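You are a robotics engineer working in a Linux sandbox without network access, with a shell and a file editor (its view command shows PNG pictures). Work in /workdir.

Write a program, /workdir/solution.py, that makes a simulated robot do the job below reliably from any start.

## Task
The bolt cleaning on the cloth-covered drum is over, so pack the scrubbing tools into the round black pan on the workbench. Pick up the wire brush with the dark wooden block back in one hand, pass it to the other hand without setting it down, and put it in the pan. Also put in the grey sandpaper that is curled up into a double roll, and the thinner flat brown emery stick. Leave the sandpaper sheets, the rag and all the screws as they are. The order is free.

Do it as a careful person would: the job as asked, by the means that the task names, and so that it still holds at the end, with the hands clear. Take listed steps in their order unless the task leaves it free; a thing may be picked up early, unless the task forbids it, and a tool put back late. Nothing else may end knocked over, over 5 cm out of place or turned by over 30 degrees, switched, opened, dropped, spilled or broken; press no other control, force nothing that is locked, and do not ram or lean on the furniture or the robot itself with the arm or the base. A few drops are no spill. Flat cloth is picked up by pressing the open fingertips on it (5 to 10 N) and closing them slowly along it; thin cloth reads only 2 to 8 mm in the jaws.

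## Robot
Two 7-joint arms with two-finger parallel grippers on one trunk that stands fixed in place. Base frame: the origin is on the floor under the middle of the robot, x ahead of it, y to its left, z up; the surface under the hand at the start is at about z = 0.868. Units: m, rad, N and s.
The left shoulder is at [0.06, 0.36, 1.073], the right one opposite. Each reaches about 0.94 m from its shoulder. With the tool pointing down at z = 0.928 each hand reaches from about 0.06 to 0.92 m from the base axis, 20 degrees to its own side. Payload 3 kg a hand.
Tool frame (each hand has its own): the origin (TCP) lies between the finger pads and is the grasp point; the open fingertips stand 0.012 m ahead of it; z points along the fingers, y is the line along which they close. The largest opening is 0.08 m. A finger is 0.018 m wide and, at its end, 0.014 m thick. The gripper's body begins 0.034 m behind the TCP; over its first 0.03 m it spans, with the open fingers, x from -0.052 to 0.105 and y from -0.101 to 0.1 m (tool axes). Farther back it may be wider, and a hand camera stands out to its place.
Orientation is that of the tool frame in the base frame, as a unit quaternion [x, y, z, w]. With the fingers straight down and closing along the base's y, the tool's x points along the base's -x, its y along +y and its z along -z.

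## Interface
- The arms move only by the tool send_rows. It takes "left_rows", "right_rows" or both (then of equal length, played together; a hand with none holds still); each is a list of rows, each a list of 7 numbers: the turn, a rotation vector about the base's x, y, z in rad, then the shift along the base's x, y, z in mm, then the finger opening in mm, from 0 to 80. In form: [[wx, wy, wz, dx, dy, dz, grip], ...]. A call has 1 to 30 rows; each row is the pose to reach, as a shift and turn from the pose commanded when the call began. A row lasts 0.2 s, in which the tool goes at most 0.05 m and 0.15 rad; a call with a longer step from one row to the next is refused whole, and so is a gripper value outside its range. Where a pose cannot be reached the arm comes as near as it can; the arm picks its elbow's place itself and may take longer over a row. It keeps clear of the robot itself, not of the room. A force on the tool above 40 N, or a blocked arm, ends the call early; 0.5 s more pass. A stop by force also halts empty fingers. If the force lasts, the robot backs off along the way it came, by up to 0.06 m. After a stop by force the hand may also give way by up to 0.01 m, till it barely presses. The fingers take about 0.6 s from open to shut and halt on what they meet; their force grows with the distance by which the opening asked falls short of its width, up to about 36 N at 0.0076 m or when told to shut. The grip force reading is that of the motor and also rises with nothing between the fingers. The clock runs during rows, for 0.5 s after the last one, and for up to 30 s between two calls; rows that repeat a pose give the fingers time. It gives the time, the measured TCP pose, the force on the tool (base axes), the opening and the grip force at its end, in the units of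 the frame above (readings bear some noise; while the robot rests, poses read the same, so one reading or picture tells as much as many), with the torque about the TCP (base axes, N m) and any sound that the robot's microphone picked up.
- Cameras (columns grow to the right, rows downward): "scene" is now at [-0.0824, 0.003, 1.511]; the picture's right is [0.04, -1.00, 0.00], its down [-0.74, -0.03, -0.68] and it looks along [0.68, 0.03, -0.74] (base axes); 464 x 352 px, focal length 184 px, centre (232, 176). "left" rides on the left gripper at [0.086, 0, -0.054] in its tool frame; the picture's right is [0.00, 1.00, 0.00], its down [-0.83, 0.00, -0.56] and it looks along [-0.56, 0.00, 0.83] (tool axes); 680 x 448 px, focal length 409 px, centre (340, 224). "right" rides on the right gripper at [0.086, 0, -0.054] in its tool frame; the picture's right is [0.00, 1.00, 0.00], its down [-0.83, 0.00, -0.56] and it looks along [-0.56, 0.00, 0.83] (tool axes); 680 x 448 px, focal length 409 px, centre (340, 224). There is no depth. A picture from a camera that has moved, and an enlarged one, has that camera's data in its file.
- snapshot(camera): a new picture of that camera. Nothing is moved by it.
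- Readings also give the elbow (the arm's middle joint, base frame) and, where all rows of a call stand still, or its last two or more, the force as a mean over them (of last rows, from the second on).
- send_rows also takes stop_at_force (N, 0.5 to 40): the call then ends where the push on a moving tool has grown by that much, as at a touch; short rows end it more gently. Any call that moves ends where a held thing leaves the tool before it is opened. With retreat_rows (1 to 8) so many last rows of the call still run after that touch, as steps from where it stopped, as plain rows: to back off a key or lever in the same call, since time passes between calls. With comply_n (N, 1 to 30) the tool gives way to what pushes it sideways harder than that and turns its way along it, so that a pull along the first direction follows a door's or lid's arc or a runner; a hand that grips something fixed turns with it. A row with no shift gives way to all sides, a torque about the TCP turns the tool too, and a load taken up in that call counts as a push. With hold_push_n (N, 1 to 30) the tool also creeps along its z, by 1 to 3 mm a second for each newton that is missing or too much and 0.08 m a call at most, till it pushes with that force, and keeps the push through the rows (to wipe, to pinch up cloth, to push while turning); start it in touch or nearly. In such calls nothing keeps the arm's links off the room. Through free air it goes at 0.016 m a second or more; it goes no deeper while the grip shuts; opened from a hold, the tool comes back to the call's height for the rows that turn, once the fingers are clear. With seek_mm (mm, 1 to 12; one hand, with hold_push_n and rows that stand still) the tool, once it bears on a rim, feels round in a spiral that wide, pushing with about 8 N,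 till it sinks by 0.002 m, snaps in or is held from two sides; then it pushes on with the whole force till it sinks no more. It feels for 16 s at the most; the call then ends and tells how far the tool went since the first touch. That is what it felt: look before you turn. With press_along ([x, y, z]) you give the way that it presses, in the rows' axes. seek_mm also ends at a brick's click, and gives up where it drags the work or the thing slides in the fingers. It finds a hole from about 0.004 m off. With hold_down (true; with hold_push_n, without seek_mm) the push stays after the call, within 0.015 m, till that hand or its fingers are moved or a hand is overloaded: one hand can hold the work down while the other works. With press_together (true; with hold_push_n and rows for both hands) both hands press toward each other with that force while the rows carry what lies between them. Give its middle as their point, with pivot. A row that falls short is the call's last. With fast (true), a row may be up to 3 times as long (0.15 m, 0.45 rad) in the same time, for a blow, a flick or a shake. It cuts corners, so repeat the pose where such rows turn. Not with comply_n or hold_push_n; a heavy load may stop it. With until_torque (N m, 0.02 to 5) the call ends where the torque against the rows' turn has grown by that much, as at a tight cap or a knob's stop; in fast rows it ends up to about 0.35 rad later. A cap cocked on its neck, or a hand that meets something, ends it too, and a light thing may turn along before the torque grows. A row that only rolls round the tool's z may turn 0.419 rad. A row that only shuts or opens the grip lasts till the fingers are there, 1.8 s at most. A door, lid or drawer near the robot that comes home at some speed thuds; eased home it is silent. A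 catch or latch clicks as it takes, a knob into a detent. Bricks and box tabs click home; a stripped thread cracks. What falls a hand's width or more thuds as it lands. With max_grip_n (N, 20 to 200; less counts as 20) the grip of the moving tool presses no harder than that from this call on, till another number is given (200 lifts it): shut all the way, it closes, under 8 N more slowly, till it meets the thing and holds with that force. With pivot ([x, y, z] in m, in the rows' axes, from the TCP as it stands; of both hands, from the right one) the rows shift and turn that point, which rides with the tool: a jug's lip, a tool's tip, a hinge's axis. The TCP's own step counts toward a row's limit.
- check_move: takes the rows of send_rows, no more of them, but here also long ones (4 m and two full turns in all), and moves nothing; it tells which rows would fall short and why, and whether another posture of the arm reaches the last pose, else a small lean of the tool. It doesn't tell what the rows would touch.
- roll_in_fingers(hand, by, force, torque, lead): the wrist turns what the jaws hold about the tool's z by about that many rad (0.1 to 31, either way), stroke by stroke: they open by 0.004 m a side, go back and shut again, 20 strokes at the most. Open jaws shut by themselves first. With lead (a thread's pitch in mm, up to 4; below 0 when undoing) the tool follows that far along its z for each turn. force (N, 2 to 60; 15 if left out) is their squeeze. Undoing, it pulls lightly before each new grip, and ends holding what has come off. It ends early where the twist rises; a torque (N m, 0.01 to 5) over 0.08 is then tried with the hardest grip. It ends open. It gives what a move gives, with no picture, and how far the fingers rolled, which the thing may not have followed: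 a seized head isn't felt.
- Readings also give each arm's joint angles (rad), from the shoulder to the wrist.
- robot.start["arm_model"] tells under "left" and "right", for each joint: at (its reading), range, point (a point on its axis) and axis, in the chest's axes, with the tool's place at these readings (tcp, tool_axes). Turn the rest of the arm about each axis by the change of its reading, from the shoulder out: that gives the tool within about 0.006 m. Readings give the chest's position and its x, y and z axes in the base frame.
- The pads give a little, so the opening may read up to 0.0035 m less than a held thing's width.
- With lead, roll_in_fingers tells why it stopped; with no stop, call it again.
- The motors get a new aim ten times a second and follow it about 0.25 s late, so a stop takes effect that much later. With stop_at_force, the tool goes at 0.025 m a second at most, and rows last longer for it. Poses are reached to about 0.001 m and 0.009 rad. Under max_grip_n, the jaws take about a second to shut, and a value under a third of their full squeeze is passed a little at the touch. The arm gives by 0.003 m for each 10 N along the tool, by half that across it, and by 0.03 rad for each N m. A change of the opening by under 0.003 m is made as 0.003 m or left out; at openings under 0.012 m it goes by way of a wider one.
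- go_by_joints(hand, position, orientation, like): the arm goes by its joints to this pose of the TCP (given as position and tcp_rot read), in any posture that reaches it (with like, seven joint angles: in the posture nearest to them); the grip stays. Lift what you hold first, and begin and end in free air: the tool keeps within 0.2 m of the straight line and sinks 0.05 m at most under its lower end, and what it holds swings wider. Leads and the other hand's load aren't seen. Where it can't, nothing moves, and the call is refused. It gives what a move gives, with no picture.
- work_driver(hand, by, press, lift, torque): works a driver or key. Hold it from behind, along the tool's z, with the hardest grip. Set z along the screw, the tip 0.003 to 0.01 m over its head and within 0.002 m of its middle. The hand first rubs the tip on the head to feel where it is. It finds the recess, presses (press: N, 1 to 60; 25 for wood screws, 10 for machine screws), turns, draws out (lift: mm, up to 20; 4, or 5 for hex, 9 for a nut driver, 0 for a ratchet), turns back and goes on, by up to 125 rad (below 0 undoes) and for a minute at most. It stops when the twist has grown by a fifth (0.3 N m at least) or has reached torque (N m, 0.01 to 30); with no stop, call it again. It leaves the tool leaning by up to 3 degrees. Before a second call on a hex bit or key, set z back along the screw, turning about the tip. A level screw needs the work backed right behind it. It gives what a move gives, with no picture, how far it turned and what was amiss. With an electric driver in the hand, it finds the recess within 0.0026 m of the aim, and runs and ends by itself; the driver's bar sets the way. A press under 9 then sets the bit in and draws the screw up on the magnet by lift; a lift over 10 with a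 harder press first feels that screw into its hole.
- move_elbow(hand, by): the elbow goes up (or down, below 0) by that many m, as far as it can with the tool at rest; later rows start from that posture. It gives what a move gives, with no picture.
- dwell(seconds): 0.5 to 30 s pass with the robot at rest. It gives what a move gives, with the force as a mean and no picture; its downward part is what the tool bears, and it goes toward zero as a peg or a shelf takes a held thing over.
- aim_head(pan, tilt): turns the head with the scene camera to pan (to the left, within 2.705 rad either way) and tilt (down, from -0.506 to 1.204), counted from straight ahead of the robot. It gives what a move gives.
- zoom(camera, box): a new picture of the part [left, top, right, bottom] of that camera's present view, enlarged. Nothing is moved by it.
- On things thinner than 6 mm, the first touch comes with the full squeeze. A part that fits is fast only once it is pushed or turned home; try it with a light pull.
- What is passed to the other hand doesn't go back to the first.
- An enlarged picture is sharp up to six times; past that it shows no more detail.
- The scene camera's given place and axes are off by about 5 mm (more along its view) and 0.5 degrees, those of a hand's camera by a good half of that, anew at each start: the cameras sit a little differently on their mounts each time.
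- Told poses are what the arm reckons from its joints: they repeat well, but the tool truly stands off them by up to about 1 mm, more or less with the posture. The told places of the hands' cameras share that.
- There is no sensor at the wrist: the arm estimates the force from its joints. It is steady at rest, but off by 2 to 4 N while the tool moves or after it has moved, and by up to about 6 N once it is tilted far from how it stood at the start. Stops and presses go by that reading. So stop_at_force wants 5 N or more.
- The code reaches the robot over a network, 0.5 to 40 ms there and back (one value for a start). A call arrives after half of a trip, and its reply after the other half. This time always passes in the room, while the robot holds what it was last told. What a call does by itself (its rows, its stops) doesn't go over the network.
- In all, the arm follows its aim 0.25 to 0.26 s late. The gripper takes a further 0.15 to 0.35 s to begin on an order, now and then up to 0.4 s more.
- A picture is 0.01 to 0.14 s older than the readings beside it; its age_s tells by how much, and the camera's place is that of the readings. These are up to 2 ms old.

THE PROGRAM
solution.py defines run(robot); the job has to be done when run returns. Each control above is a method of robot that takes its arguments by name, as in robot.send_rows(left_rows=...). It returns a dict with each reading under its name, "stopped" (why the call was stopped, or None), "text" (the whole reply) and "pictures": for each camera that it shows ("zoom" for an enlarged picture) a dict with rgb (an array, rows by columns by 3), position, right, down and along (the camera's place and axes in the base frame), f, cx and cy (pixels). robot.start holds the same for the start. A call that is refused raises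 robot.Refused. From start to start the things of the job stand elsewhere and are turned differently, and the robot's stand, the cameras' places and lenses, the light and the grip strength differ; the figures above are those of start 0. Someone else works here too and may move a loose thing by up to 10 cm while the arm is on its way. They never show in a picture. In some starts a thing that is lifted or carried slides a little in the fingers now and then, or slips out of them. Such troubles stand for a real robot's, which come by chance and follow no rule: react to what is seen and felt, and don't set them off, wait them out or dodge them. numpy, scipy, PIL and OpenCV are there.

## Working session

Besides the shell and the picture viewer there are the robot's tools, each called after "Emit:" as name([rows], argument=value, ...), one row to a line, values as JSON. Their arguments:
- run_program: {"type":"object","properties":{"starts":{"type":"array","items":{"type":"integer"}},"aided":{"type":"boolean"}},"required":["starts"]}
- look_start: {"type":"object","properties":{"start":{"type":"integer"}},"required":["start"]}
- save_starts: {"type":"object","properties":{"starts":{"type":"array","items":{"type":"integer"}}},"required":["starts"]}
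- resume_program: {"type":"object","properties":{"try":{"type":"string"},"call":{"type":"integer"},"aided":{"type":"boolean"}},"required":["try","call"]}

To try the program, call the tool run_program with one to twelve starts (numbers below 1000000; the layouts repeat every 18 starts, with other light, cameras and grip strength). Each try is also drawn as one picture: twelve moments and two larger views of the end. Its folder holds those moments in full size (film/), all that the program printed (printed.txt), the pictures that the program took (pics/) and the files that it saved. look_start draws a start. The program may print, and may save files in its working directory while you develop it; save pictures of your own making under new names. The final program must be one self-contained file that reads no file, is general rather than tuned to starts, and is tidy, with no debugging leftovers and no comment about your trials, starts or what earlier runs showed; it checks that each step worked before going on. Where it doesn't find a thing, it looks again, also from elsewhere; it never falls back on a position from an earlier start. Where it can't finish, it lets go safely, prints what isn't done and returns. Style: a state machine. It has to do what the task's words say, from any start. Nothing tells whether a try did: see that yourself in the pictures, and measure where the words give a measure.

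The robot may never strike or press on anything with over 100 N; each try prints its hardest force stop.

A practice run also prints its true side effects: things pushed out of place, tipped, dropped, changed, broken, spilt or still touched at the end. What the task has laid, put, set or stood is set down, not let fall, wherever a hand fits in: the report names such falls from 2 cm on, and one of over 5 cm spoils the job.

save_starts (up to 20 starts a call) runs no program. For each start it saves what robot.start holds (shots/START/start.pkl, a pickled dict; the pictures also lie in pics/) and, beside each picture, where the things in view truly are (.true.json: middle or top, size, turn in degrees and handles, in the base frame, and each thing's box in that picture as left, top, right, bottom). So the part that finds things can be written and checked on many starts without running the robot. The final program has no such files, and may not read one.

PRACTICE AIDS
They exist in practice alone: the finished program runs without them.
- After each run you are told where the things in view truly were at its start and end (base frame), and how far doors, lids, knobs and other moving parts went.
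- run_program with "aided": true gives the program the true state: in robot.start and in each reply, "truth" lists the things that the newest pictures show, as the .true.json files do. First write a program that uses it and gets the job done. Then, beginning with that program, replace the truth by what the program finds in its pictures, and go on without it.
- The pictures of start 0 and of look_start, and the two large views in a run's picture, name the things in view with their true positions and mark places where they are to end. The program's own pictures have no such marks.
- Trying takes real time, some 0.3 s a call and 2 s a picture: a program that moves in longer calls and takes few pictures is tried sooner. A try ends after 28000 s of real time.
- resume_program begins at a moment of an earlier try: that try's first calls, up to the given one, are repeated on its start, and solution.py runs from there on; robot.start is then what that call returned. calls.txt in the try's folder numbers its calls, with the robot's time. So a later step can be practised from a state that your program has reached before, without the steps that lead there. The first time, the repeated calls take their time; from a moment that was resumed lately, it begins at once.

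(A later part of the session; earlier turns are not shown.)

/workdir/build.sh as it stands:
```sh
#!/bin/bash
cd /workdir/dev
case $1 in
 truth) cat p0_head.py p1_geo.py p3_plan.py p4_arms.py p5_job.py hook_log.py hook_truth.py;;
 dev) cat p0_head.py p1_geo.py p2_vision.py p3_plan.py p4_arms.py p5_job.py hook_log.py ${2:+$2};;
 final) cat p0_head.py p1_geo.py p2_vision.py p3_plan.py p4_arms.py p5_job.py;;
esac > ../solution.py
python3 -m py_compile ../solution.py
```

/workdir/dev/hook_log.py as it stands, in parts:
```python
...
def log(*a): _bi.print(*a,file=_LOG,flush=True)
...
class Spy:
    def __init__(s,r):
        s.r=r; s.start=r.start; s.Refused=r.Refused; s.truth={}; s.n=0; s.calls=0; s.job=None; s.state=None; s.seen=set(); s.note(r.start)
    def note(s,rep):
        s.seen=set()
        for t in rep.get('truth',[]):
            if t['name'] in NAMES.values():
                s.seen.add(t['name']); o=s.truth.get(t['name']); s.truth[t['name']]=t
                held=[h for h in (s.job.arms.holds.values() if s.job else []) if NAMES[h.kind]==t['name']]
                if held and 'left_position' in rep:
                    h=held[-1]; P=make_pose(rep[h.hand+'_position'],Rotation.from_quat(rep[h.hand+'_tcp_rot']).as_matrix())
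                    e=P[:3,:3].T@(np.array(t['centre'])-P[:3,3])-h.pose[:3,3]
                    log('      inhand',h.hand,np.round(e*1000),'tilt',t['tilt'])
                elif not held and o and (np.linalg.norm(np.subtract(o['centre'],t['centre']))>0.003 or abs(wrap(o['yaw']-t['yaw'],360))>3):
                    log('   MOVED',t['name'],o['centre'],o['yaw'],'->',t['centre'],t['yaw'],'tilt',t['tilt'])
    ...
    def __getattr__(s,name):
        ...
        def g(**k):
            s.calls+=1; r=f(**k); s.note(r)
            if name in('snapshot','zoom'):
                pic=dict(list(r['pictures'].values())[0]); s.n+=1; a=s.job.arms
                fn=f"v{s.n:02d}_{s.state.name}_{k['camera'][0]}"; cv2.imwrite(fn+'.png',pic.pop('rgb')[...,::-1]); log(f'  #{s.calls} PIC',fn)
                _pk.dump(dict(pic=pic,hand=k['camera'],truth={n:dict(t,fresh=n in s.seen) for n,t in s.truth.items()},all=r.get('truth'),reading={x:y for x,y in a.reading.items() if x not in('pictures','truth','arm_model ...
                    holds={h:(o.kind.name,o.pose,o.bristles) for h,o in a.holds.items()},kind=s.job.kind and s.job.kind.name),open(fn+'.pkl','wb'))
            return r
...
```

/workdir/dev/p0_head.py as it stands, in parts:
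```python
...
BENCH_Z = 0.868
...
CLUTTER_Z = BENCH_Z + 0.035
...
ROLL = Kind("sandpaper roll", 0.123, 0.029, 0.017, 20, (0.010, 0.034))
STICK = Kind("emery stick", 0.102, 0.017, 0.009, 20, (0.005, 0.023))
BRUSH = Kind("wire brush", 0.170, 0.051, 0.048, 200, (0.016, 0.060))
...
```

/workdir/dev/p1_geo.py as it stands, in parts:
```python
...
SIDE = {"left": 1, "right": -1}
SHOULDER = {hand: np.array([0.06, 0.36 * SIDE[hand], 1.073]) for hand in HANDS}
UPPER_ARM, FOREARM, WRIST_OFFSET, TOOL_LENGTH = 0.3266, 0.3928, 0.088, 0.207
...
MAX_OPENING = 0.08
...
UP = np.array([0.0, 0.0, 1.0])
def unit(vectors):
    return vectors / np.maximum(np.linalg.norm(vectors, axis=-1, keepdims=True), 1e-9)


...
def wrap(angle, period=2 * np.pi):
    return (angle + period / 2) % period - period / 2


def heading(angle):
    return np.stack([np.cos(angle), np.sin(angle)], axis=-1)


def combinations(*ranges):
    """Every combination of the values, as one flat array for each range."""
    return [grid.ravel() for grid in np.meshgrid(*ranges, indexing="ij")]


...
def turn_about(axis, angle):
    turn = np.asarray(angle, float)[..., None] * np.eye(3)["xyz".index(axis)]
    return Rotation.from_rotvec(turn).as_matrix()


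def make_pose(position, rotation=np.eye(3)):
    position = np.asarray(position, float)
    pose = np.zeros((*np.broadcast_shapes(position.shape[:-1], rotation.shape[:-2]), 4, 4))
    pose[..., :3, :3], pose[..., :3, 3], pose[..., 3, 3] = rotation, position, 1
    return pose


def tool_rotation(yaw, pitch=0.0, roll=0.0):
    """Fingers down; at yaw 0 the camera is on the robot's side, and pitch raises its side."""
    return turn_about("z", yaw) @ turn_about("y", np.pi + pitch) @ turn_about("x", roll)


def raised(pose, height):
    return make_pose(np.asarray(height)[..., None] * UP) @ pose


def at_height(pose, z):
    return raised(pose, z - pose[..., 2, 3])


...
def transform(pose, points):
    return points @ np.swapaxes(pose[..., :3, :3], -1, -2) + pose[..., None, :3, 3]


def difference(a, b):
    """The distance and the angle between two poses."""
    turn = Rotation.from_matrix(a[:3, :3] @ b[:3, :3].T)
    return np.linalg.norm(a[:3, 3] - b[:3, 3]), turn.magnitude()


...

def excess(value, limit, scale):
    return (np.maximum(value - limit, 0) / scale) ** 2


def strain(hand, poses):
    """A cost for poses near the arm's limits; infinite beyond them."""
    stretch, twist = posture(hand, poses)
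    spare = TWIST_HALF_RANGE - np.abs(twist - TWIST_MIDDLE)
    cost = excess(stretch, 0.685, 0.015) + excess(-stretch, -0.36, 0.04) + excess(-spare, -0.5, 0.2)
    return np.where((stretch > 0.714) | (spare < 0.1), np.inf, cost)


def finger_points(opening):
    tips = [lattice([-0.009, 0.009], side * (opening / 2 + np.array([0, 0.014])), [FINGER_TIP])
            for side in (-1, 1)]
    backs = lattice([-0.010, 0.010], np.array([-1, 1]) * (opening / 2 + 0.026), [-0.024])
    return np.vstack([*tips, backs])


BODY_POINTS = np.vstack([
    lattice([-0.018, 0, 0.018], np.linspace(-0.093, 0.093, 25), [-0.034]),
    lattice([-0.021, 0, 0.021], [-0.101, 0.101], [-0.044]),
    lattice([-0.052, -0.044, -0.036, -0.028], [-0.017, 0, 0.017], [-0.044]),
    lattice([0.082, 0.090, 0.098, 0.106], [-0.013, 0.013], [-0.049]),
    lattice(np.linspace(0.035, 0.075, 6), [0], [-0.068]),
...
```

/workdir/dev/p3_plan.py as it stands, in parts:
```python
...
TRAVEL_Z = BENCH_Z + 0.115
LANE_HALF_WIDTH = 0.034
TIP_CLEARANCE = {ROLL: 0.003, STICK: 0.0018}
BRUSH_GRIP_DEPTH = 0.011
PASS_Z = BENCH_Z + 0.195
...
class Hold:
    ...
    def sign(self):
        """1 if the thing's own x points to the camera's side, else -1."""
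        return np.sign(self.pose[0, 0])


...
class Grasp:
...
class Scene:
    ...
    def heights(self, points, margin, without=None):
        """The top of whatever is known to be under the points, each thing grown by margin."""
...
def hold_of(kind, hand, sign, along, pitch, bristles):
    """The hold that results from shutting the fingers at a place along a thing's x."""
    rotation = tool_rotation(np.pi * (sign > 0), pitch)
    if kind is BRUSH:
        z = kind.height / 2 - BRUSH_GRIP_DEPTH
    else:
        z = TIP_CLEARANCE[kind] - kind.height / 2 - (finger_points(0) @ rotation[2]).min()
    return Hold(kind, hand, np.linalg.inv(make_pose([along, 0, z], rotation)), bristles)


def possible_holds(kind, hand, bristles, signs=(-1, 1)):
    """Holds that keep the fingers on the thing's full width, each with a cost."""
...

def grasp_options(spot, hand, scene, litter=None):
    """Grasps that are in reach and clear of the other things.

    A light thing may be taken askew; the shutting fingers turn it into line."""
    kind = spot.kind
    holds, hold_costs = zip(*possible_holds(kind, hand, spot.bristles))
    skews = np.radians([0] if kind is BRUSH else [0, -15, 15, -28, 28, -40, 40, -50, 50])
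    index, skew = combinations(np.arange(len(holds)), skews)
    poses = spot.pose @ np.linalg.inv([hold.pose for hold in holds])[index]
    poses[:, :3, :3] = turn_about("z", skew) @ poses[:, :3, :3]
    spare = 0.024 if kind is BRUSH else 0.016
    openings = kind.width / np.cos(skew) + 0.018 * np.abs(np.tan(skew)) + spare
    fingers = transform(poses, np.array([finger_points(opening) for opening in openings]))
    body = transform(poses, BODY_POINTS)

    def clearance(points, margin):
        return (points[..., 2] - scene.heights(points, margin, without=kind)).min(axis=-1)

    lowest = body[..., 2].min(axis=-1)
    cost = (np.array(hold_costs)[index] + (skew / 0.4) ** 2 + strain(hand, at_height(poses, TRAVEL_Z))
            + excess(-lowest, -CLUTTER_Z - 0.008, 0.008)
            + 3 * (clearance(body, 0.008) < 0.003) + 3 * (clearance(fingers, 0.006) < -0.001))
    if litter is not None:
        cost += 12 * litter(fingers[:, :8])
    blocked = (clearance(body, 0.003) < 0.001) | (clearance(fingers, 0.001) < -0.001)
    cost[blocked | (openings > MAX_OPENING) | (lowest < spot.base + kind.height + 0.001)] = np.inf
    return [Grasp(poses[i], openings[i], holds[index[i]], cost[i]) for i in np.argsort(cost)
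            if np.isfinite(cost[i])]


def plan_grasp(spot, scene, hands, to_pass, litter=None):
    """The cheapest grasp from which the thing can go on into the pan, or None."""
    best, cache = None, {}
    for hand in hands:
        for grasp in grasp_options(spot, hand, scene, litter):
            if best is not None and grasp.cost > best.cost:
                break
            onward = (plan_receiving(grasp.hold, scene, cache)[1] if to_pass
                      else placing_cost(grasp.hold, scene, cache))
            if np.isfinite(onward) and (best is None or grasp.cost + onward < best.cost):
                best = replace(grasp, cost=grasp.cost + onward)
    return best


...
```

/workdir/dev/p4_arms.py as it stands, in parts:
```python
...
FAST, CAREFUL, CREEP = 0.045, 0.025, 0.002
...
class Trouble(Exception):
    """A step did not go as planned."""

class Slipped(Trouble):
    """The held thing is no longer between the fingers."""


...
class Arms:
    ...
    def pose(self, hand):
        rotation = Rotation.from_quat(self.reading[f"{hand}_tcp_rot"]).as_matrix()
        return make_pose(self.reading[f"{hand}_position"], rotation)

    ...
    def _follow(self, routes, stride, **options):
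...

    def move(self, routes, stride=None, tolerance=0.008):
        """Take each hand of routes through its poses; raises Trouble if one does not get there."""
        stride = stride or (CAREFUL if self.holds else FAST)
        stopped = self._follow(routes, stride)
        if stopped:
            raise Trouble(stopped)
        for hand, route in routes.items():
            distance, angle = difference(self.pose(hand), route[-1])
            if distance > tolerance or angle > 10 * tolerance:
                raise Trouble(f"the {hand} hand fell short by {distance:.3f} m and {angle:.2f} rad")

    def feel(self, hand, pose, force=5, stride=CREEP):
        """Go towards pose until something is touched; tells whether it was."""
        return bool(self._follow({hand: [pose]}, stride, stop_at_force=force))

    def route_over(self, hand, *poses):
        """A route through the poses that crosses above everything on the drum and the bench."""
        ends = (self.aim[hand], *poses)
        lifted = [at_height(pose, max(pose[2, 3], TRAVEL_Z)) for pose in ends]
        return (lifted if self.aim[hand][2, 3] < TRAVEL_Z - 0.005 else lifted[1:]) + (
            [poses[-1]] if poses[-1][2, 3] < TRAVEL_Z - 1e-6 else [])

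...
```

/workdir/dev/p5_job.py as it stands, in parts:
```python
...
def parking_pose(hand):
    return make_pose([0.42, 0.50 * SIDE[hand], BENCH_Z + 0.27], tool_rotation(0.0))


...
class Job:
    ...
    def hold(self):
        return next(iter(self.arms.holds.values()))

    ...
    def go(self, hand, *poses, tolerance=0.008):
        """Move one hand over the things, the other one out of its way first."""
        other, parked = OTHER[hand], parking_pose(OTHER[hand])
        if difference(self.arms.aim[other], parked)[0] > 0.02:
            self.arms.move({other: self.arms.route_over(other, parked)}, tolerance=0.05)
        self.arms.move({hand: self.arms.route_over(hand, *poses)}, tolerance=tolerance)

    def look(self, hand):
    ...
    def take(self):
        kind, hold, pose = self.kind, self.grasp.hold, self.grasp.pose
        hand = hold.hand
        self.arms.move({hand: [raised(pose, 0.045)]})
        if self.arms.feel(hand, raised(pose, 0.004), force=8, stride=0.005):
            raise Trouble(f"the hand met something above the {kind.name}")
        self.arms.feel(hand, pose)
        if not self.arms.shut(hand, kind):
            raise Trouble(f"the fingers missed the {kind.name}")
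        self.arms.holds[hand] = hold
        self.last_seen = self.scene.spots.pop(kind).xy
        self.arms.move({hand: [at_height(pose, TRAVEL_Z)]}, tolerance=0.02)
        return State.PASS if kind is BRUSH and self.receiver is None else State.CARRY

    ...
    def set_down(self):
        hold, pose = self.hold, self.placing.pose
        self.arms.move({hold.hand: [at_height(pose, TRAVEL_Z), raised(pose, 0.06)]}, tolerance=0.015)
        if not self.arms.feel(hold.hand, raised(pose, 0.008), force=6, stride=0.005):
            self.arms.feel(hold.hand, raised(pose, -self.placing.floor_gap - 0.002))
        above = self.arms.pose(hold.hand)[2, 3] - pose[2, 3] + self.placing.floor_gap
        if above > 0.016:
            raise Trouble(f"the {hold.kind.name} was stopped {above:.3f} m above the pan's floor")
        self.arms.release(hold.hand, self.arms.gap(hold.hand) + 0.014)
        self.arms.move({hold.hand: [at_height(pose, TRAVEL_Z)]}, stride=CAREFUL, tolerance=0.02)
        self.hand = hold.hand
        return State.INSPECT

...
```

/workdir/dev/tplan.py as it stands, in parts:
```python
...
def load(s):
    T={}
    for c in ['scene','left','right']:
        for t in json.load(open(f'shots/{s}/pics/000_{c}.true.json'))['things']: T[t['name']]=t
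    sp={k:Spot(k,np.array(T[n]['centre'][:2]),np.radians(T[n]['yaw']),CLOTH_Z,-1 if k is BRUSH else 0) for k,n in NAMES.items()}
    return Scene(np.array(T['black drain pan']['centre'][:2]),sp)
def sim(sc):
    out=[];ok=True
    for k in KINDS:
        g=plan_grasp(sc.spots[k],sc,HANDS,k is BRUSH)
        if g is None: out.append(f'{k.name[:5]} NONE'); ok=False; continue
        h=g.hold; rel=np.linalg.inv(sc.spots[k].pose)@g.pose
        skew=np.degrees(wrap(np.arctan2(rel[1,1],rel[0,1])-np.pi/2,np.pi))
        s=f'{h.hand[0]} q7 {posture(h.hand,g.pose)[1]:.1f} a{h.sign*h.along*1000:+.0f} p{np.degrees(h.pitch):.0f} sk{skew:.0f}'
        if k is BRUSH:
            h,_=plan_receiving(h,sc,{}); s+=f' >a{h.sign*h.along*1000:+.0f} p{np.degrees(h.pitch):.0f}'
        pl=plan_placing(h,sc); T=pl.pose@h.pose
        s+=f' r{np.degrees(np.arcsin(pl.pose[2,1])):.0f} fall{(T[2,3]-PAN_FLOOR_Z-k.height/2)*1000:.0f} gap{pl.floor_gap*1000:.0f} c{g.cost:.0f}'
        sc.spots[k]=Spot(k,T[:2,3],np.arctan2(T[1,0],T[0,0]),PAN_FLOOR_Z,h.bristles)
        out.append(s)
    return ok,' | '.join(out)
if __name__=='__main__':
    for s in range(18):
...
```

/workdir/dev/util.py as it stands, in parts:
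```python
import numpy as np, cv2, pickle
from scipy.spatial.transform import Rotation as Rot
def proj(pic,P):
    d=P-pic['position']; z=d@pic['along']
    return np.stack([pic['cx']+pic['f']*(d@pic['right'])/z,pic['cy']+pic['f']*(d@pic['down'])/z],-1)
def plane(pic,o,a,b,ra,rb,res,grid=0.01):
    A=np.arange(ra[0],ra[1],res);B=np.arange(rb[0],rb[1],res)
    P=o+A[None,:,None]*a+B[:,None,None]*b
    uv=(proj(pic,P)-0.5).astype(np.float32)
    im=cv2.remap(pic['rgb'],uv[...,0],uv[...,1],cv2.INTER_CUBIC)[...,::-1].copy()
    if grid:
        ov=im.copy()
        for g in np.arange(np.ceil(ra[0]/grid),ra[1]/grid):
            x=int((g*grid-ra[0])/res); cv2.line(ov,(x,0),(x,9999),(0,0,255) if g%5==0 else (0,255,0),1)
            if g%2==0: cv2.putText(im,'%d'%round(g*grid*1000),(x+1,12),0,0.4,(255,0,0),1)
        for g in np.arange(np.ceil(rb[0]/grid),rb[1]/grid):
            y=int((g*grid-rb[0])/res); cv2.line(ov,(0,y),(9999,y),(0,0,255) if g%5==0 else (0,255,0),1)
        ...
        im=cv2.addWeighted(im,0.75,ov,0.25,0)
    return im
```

```bash
cd /workdir && cat > dev/mont.py <<'E'
import cv2,numpy as np,sys,glob
def mont(ims,cols,w,out='/workdir/tmp/m.png',labels=None):
    L=[]
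    for i,im in enumerate(ims):
        lab=labels[i] if labels else None
        if isinstance(im,str): lab=lab or '/'.join(im.split('/')[-2:])[:-4]; im=cv2.imread(im)
        im=cv2.resize(im,(w,int(round(w*im.shape[0]/im.shape[1]))),interpolation=cv2.INTER_AREA)
        if lab: cv2.putText(im,lab,(3,12),0,0.4,(0,255,0),1)
        L.append(im)
    h=max(i.shape[0] for i in L); L=[np.pad(i,((0,h-i.shape[0]),(0,0),(0,0))) for i in L]
    while len(L)%cols: L.append(L[0]*0)
    cv2.imwrite(out,np.vstack([np.hstack(L[i:i+cols]) for i in range(0,len(L),cols)]))
if __name__=='__main__': mont(sys.argv[3:],int(sys.argv[1]),int(sys.argv[2]))
E
python3 dev/mont.py 4 400 $(ls runs/005_start6/v*.png)
```

```text
(no output)
```

View /workdir/tmp/m.png

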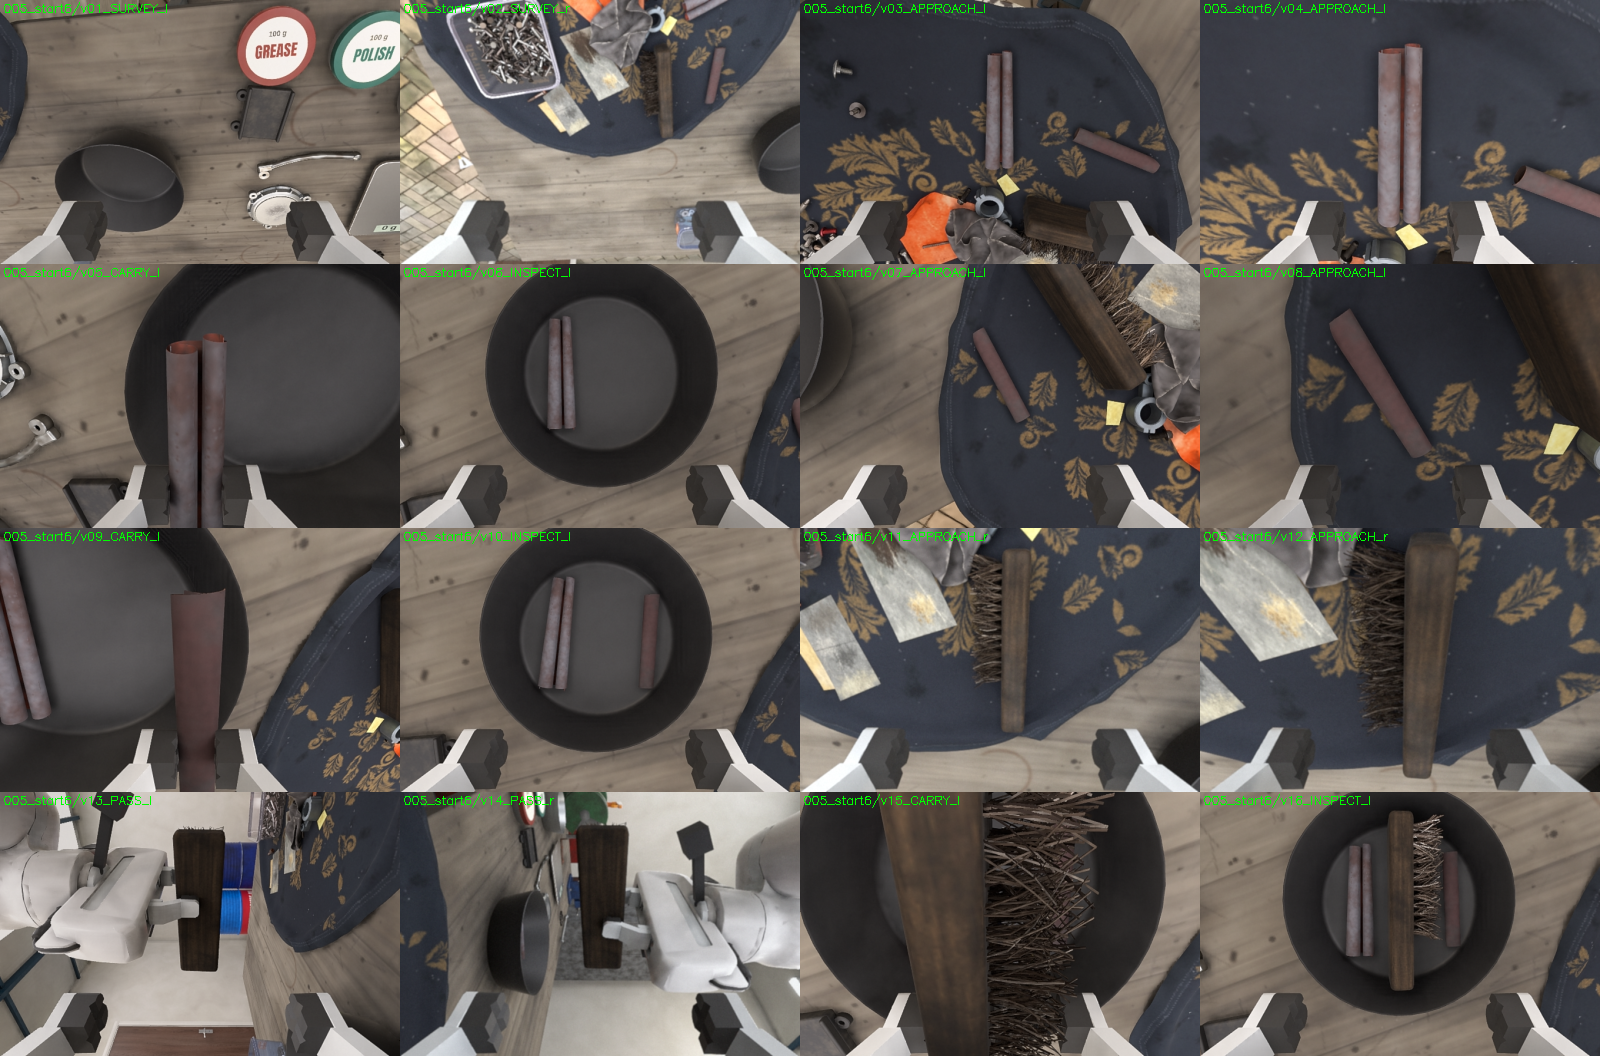

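```bash
cd /workdir && python3 - <<'E'
import sys; sys.path.insert(0,'dev')
from util import *; from mont import mont
ims=[]
for s in (0,3,10,17):
    st=pickle.load(open(f'shots/{s}/start.pkl','rb'))
    ims.append(plane(st['pictures']['scene'],np.array([0,0,0.868]),np.array([0,-1.,0]),np.array([-1.,0,0]),(-0.75,0.75),(-1.25,-0.15),0.002,grid=0))
    for x in np.arange(0.2,1.25,0.1):
        for y in np.arange(-0.7,0.75,0.1): cv2.circle(ims[-1],(int((0.75-y)/0.002),int((1.25-x)/0.002)),2 if abs(y)>0.01 and abs(x-0.6)>0.01 else 4,(0,255,0),-1)
mont(ims,2,700)
E
```

```text
(no output)
```

View /workdir/tmp/m.png

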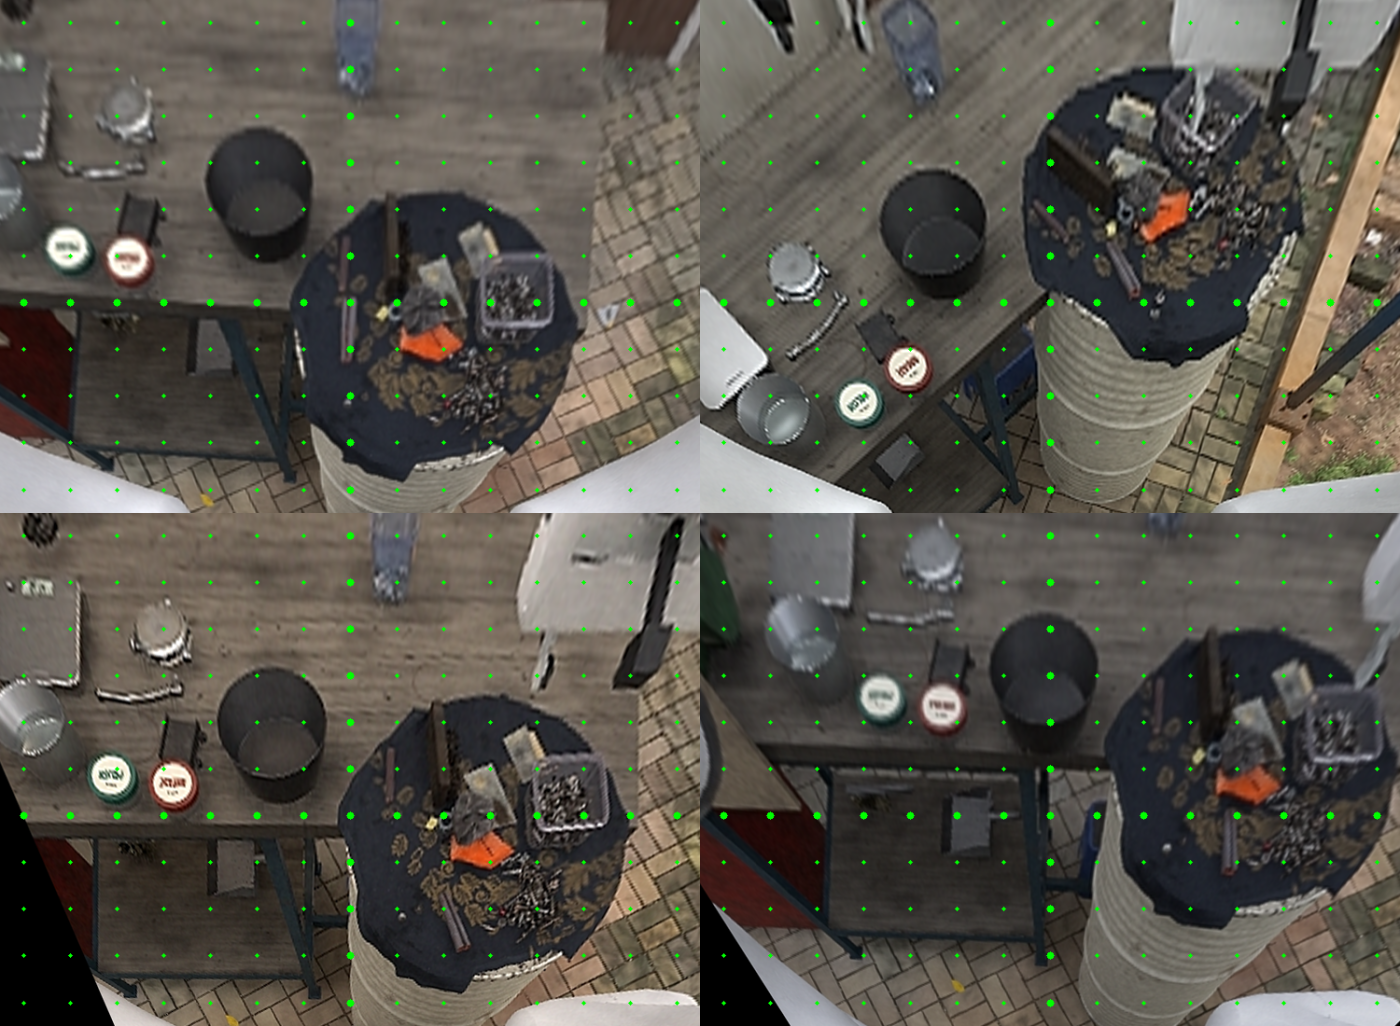

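```bash
cd /workdir && python3 - <<'E'
import re
p=open('dev/p3_plan.py').read()
p=p.replace("TIP_CLEARANCE = {ROLL: 0.003, STICK: 0.0018}\n","TIP_CLEARANCE = 0.0038\nLEAST_TIP_CLEARANCE = 0.0014\n")
p=p.replace("""        z = TIP_CLEARANCE[kind] - kind.height / 2 - (finger_points(0) @ rotation[2]).min()
""","""        clearance = max(TIP_CLEARANCE - 0.0045 * np.sin(pitch), LEAST_TIP_CLEARANCE)
        z = clearance - kind.height / 2 - (finger_points(0) @ rotation[2]).min()
""")
old=p[p.index("def grasp_options"):p.index("def plan_grasp")]
new='''def grasp_options(spot, hand, scene, litter=None):
    """Grasps that are in reach and clear of the other things.

    To clear a tall neighbour the hand may lean a little, or take a light thing askew;
    the shutting fingers then turn it into line."""
    kind = spot.kind
    holds, hold_costs = zip(*possible_holds(kind, hand, spot.bristles))
    skews, leans = ([0], [0]) if kind is BRUSH else ([0, -12, 12, -25, 25, -40, 40], [0, -4, 4])
    index, skew, lean = combinations(np.arange(len(holds)), np.radians(skews), np.radians(leans))
    poses = spot.pose @ make_pose([0, 0, 0], turn_about("x", lean)) @ np.linalg.inv([h.pose for h in holds])[index]
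    poses[:, :3, :3] = turn_about("z", skew) @ poses[:, :3, :3]
    spare = 0.024 if kind is BRUSH else 0.016
    openings = kind.width / np.cos(skew) + 0.018 * np.abs(np.tan(skew)) + spare
    fingers = np.array([finger_points(opening) for opening in openings])
    poses = raised(poses, np.maximum(
        spot.base + LEAST_TIP_CLEARANCE - transform(poses, fingers)[..., 2].min(axis=-1), 0))
    fingers, body = transform(poses, fingers), transform(poses, BODY_POINTS)

    def clearance(points, margin):
        return (points[..., 2] - scene.heights(points, margin, without=kind)).min(axis=-1)

    lowest = body[..., 2].min(axis=-1)
    cost = (np.array(hold_costs)[index] + (skew / 0.2) ** 2 + (lean / 0.1) ** 2
            + strain(hand, at_height(poses, TRAVEL_Z)) + excess(-lowest, -CLUTTER_Z - 0.008, 0.008)
            + 3 * (clearance(body, 0.008) < 0.004) + 3 * (clearance(fingers, 0.006) < -0.001))
    if litter is not None:
        cost += 12 * litter(fingers[:, :8])
    blocked = (clearance(body, 0.003) < 0.002) | (clearance(fingers, 0.001) < -0.001)
    cost[blocked | (openings > MAX_OPENING) | (lowest < spot.base + kind.height + 0.001)] = np.inf
    return [Grasp(poses[i], openings[i], holds[index[i]], cost[i]) for i in np.argsort(cost)
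            if np.isfinite(cost[i])]


'''
p=p.replace(old,new)
open('dev/p3_plan.py','w').write(p)
t=open('dev/tplan.py').read()
t=t.replace("sk{skew:.0f}'","sk{skew:.0f} l{np.degrees(np.arcsin(g.pose[2,1])):.0f}'")
open('dev/tplan.py','w').write(t)
E
python3 dev/tplan.py
```

```text
0 l q7 0.6 a+0 p-0 sk0 l0 r11 fall4 gap2 c4 | l q7 -2.5 a-15 p-0 sk12 l4 r16 fall4 gap2 c4 | r q7 0.3 a-14 p-0 sk0 l0 >a+16 p-0 r0 fall1 gap1 c1 1.8s
1 l q7 -0.1 a-0 p8 sk0 l0 r-11 fall11 gap1 c6 | l q7 -2.5 a-15 p8 sk0 l4 r16 fall5 gap2 c5 | r q7 0.1 a+16 p-0 sk0 l0 >a-14 p15 r0 fall1 gap1 c2 1.7s
2 l q7 0.6 a+0 p-0 sk0 l0 r11 fall4 gap2 c4 | l q7 -2.6 a+0 p-0 sk0 l4 r-11 fall4 gap3 c3 | r q7 -2.9 a+14 p-0 sk0 l0 >a-16 p-0 r0 fall1 gap1 c1 1.6s
3 l q7 -1.9 a-15 p8 sk0 l4 r11 fall8 gap5 c7 | l q7 -1.9 a-15 p8 sk0 l4 r-16 fall5 gap2 c5 | r q7 -0.6 a+45 p-13 sk0 l0 >a+0 p-0 r0 fall1 gap1 c5 1.5s
4 l q7 0.5 a+0 p-0 sk0 l0 r11 fall4 gap2 c4 | l q7 -2.5 a-15 p-0 sk0 l4 r-16 fall4 gap2 c3 | r q7 0.1 a-14 p-0 sk0 l0 >a+16 p-0 r0 fall1 gap1 c1 1.6s
5 l q7 -1.0 a+0 p-0 sk0 l0 r11 fall4 gap2 c4 | l q7 -2.5 a+0 p-0 sk0 l4 r-11 fall4 gap3 c3 | r q7 -3.0 a-16 p-0 sk0 l0 >a+14 p-0 r0 fall1 gap1 c1 1.7s
6 l q7 -0.3 a-15 p-0 sk0 l0 r-11 fall10 gap0 c6 | l q7 -2.4 a-15 p8 sk0 l4 r16 fall5 gap2 c4 | r q7 0.0 a+16 p-0 sk0 l0 >a-14 p8 r0 fall1 gap1 c1 1.7s
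7 l q7 1.0 a+0 p-0 sk0 l0 r11 fall4 gap2 c4 | l q7 0.4 a+0 p-0 sk0 l-4 r11 fall4 gap3 c3 | r q7 0.3 a-14 p-0 sk0 l0 >a+16 p-0 r0 fall1 gap1 c1 1.8s
8 r q7 -0.4 a-15 p-0 sk0 l0 r16 fall5 gap2 c5 | r q7 0.3 a-15 p-0 sk0 l-4 r-16 fall4 gap2 c3 | r q7 -3.2 a+14 p-0 sk0 l0 >a-16 p15 r0 fall1 gap1 c2 1.5s
9 l q7 -0.1 a-15 p8 sk0 l0 r-15 fall11 gap0 c7 | l q7 -2.5 a-15 p15 sk0 l4 r15 fall6 gap3 c5 | r q7 0.1 a+16 p-0 sk0 l0 >a-14 p15 r0 fall1 gap1 c2 1.6s
10 l q7 -1.7 a+0 p-0 sk0 l0 r11 fall4 gap2 c4 | l q7 0.6 a+0 p-0 sk0 l-4 r-11 fall4 gap3 c3 | r q7 0.2 a-14 p-0 sk0 l0 >a+16 p-0 r0 fall1 gap1 c1 1.6s
11 l q7 -1.3 a+0 p-0 sk0 l0 r11 fall4 gap2 c4 | l q7 -2.5 a-0 p8 sk0 l4 r-16 fall4 gap2 c4 | r q7 0.1 a-14 p-0 sk0 l0 >a+16 p-0 r0 fall1 gap1 c1 1.6s
12 l q7 1.3 a-15 p15 sk0 l0 r-15 fall11 gap0 c12 | l q7 -2.5 a-15 p15 sk0 l4 r15 fall12 gap3 c10 | r q7 -3.0 a+0 p-0 sk0 l0 >a-30 p22 r0 fall7 gap7 c5 1.8s
13 l q7 -2.9 a+0 p-0 sk0 l0 r11 fall4 gap2 c4 | l q7 -2.6 a+0 p-0 sk0 l4 r-11 fall4 gap3 c3 | r q7 -3.0 a+14 p-0 sk0 l0 >a-16 p-0 r0 fall1 gap1 c1 1.6s
14 l q7 -0.5 a+0 p-0 sk0 l0 r11 fall4 gap2 c4 | l q7 -2.6 a+0 p-0 sk0 l4 r11 fall4 gap3 c3 | r q7 0.2 a-14 p-0 sk0 l0 >a+16 p-0 r0 fall1 gap1 c1 1.7s
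15 l q7 0.2 a+0 p-0 sk0 l0 r11 fall4 gap2 c4 | l q7 0.5 a+0 p-0 sk0 l-4 r11 fall4 gap3 c3 | r q7 0.2 a-14 p-0 sk0 l0 >a+16 p-0 r0 fall1 gap1 c1 1.8s
16 l q7 -0.2 a-15 p-0 sk0 l0 r-11 fall10 gap0 c6 | l q7 -2.5 a-30 p15 sk0 l4 r11 fall7 gap0 c6 | r q7 0.1 a+16 p-0 sk0 l0 >a-14 p8 r0 fall1 gap1 c2 1.5s
17 r q7 -0.0 a-15 p8 sk0 l0 r-15 fall11 gap0 c8 | r q7 -2.8 a-30 p8 sk0 l4 r0 fall11 gap5 c7 | r q7 -0.0 a+16 p-0 sk0 l0 >a-14 p15 r0 fall1 gap1 c2 1.5s
```

```bash
cd /workdir && python3 - <<'E'
p=open('dev/p4_arms.py').read()
old=p[p.index("    def move(self"):p.index("    def feel(")]
new='''    def _shortfall(self, routes, tolerance):
        """The first hand that is not at its route's end, or None."""
        for hand, route in routes.items():
            distance, angle = difference(self.pose(hand), route[-1])
            if distance > tolerance or angle > 10 * tolerance:
                return hand
        return None

    def move(self, routes, stride=None, tolerance=0.008):
        """Take each hand of routes through its poses; raises Trouble if one does not get there."""
        stride = stride or (CAREFUL if self.holds else FAST)
        stopped = self._follow(routes, stride)
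        if stopped:
            raise Trouble(stopped)
        hand = self._shortfall(routes, tolerance)
        if hand:
            raise OutOfReach(f"the {hand} hand fell short of its aim")

    def raise_elbow(self, hand):
        """Bring an elbow that has drifted sideways back up, where the arm has most room to move."""
        if elbow_swivel(hand, self.pose(hand), self.reading[f"{hand}_elbow"]) > 0.35:
            self.reading = self.robot.move_elbow(hand=hand, by=0.3)
            self.aim[hand] = self.pose(hand)

'''
p=p.replace(old,new)
p=p.replace('''class Slipped(Trouble):''','''class OutOfReach(Trouble):
    """An arm could not follow its route."""


class Slipped(Trouble):''')
open('dev/p4_arms.py','w').write(p)

p=open('dev/p1_geo.py').read()
p=p.replace('''def excess(''','''def elbow_swivel(hand, pose, elbow):
    """How far the elbow is swung from its highest place, about the line from shoulder to wrist."""
    line = unit(pose[:3, 3] - TOOL_LENGTH * pose[:3, 2] - SHOULDER[hand])
    upper_arm = np.asarray(elbow) - SHOULDER[hand]
    return np.arccos(np.clip(unit(upper_arm - (upper_arm @ line) * line) @ unit(UP - line[2] * line), -1, 1))


def excess(''')
open('dev/p1_geo.py','w').write(p)

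p=open('dev/p5_job.py').read()
p=p.replace("make_pose([0.42, 0.50 * SIDE[hand], BENCH_Z + 0.27], tool_rotation(0.0))","make_pose([0.58, 0.52 * SIDE[hand], BENCH_Z + 0.29], tool_rotation(0.0))")
p=p.replace('''            self.arms.move({other: self.arms.route_over(other, parked)}, tolerance=0.05)
''','''            self.arms.move({other: self.arms.route_over(other, parked)}, tolerance=0.05)
            self.arms.raise_elbow(other)
''')
p=p.replace('''        self.last_seen = self.scene.spots.pop(kind).xy
''','''        spot = self.scene.spots.pop(kind)
        self.last_seen = spot.xy
        if kind is STICK:
            axis = heading(spot.yaw) * -np.sign(heading(spot.yaw) @ spot.xy)
            pose = make_pose([*(0.025 * axis), 0.012]) @ pose
            self.arms.move({hand: [pose]}, stride=0.005)
        self.arms.move({hand: [raised(pose, 0.035)]}, stride=0.012)
        self.robot.snapshot(camera=hand)
''')
p=p.replace('''            self.arms.feel(hold.hand, raised(pose, -self.placing.floor_gap - 0.002))
''','''            self.arms.feel(hold.hand, raised(pose, -self.placing.floor_gap - 0.002 if hold.kind is BRUSH else 0.001))
''')
open('dev/p5_job.py','w').write(p)

p=open('dev/hook_log.py').read()
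p=p.replace('''        for t in rep.get('truth',[]):
''','''        for t in rep.get('truth',[]):
            if t['name']=='printed cover cloth':
                if abs(t['top_z']-getattr(s,'cloth',0.885))>0.003: log('   CLOTH top',t['top_z']); s.cloth=t['top_z']
''').replace("s.r=r; s.start","s.cloth=0.885; s.r=r; s.start")
p=p.replace('''log('      inhand',h.hand,np.round(e*1000),'tilt',t['tilt'])''','''T=P@h.pose; log('      inhand',h.hand,np.round(e*1000),'tilt',t['tilt'],'dyaw %.0f'%wrap(t['yaw']-np.degrees(np.arctan2(T[1,0],T[0,0])),180),'tall %.0f'%(1000*np.diff(t['foot_top_z'])[0]))''')
p=p.replace('''            s.calls+=1; r=f(**k); s.note(r)
''','''            s.calls+=1; r=f(**k); s.note(r)
            if name in('move_elbow','go_by_joints'): log(f'  #{s.calls}',name,k,np.round(s.job.arms.reading[k['hand']+'_joint angles'],1),'->',np.round(r[k['hand']+'_joint angles'],1),r['stopped'])
''')
open('dev/hook_log.py','w').write(p)
E
./build.sh truth
```

```text
(no output)
```

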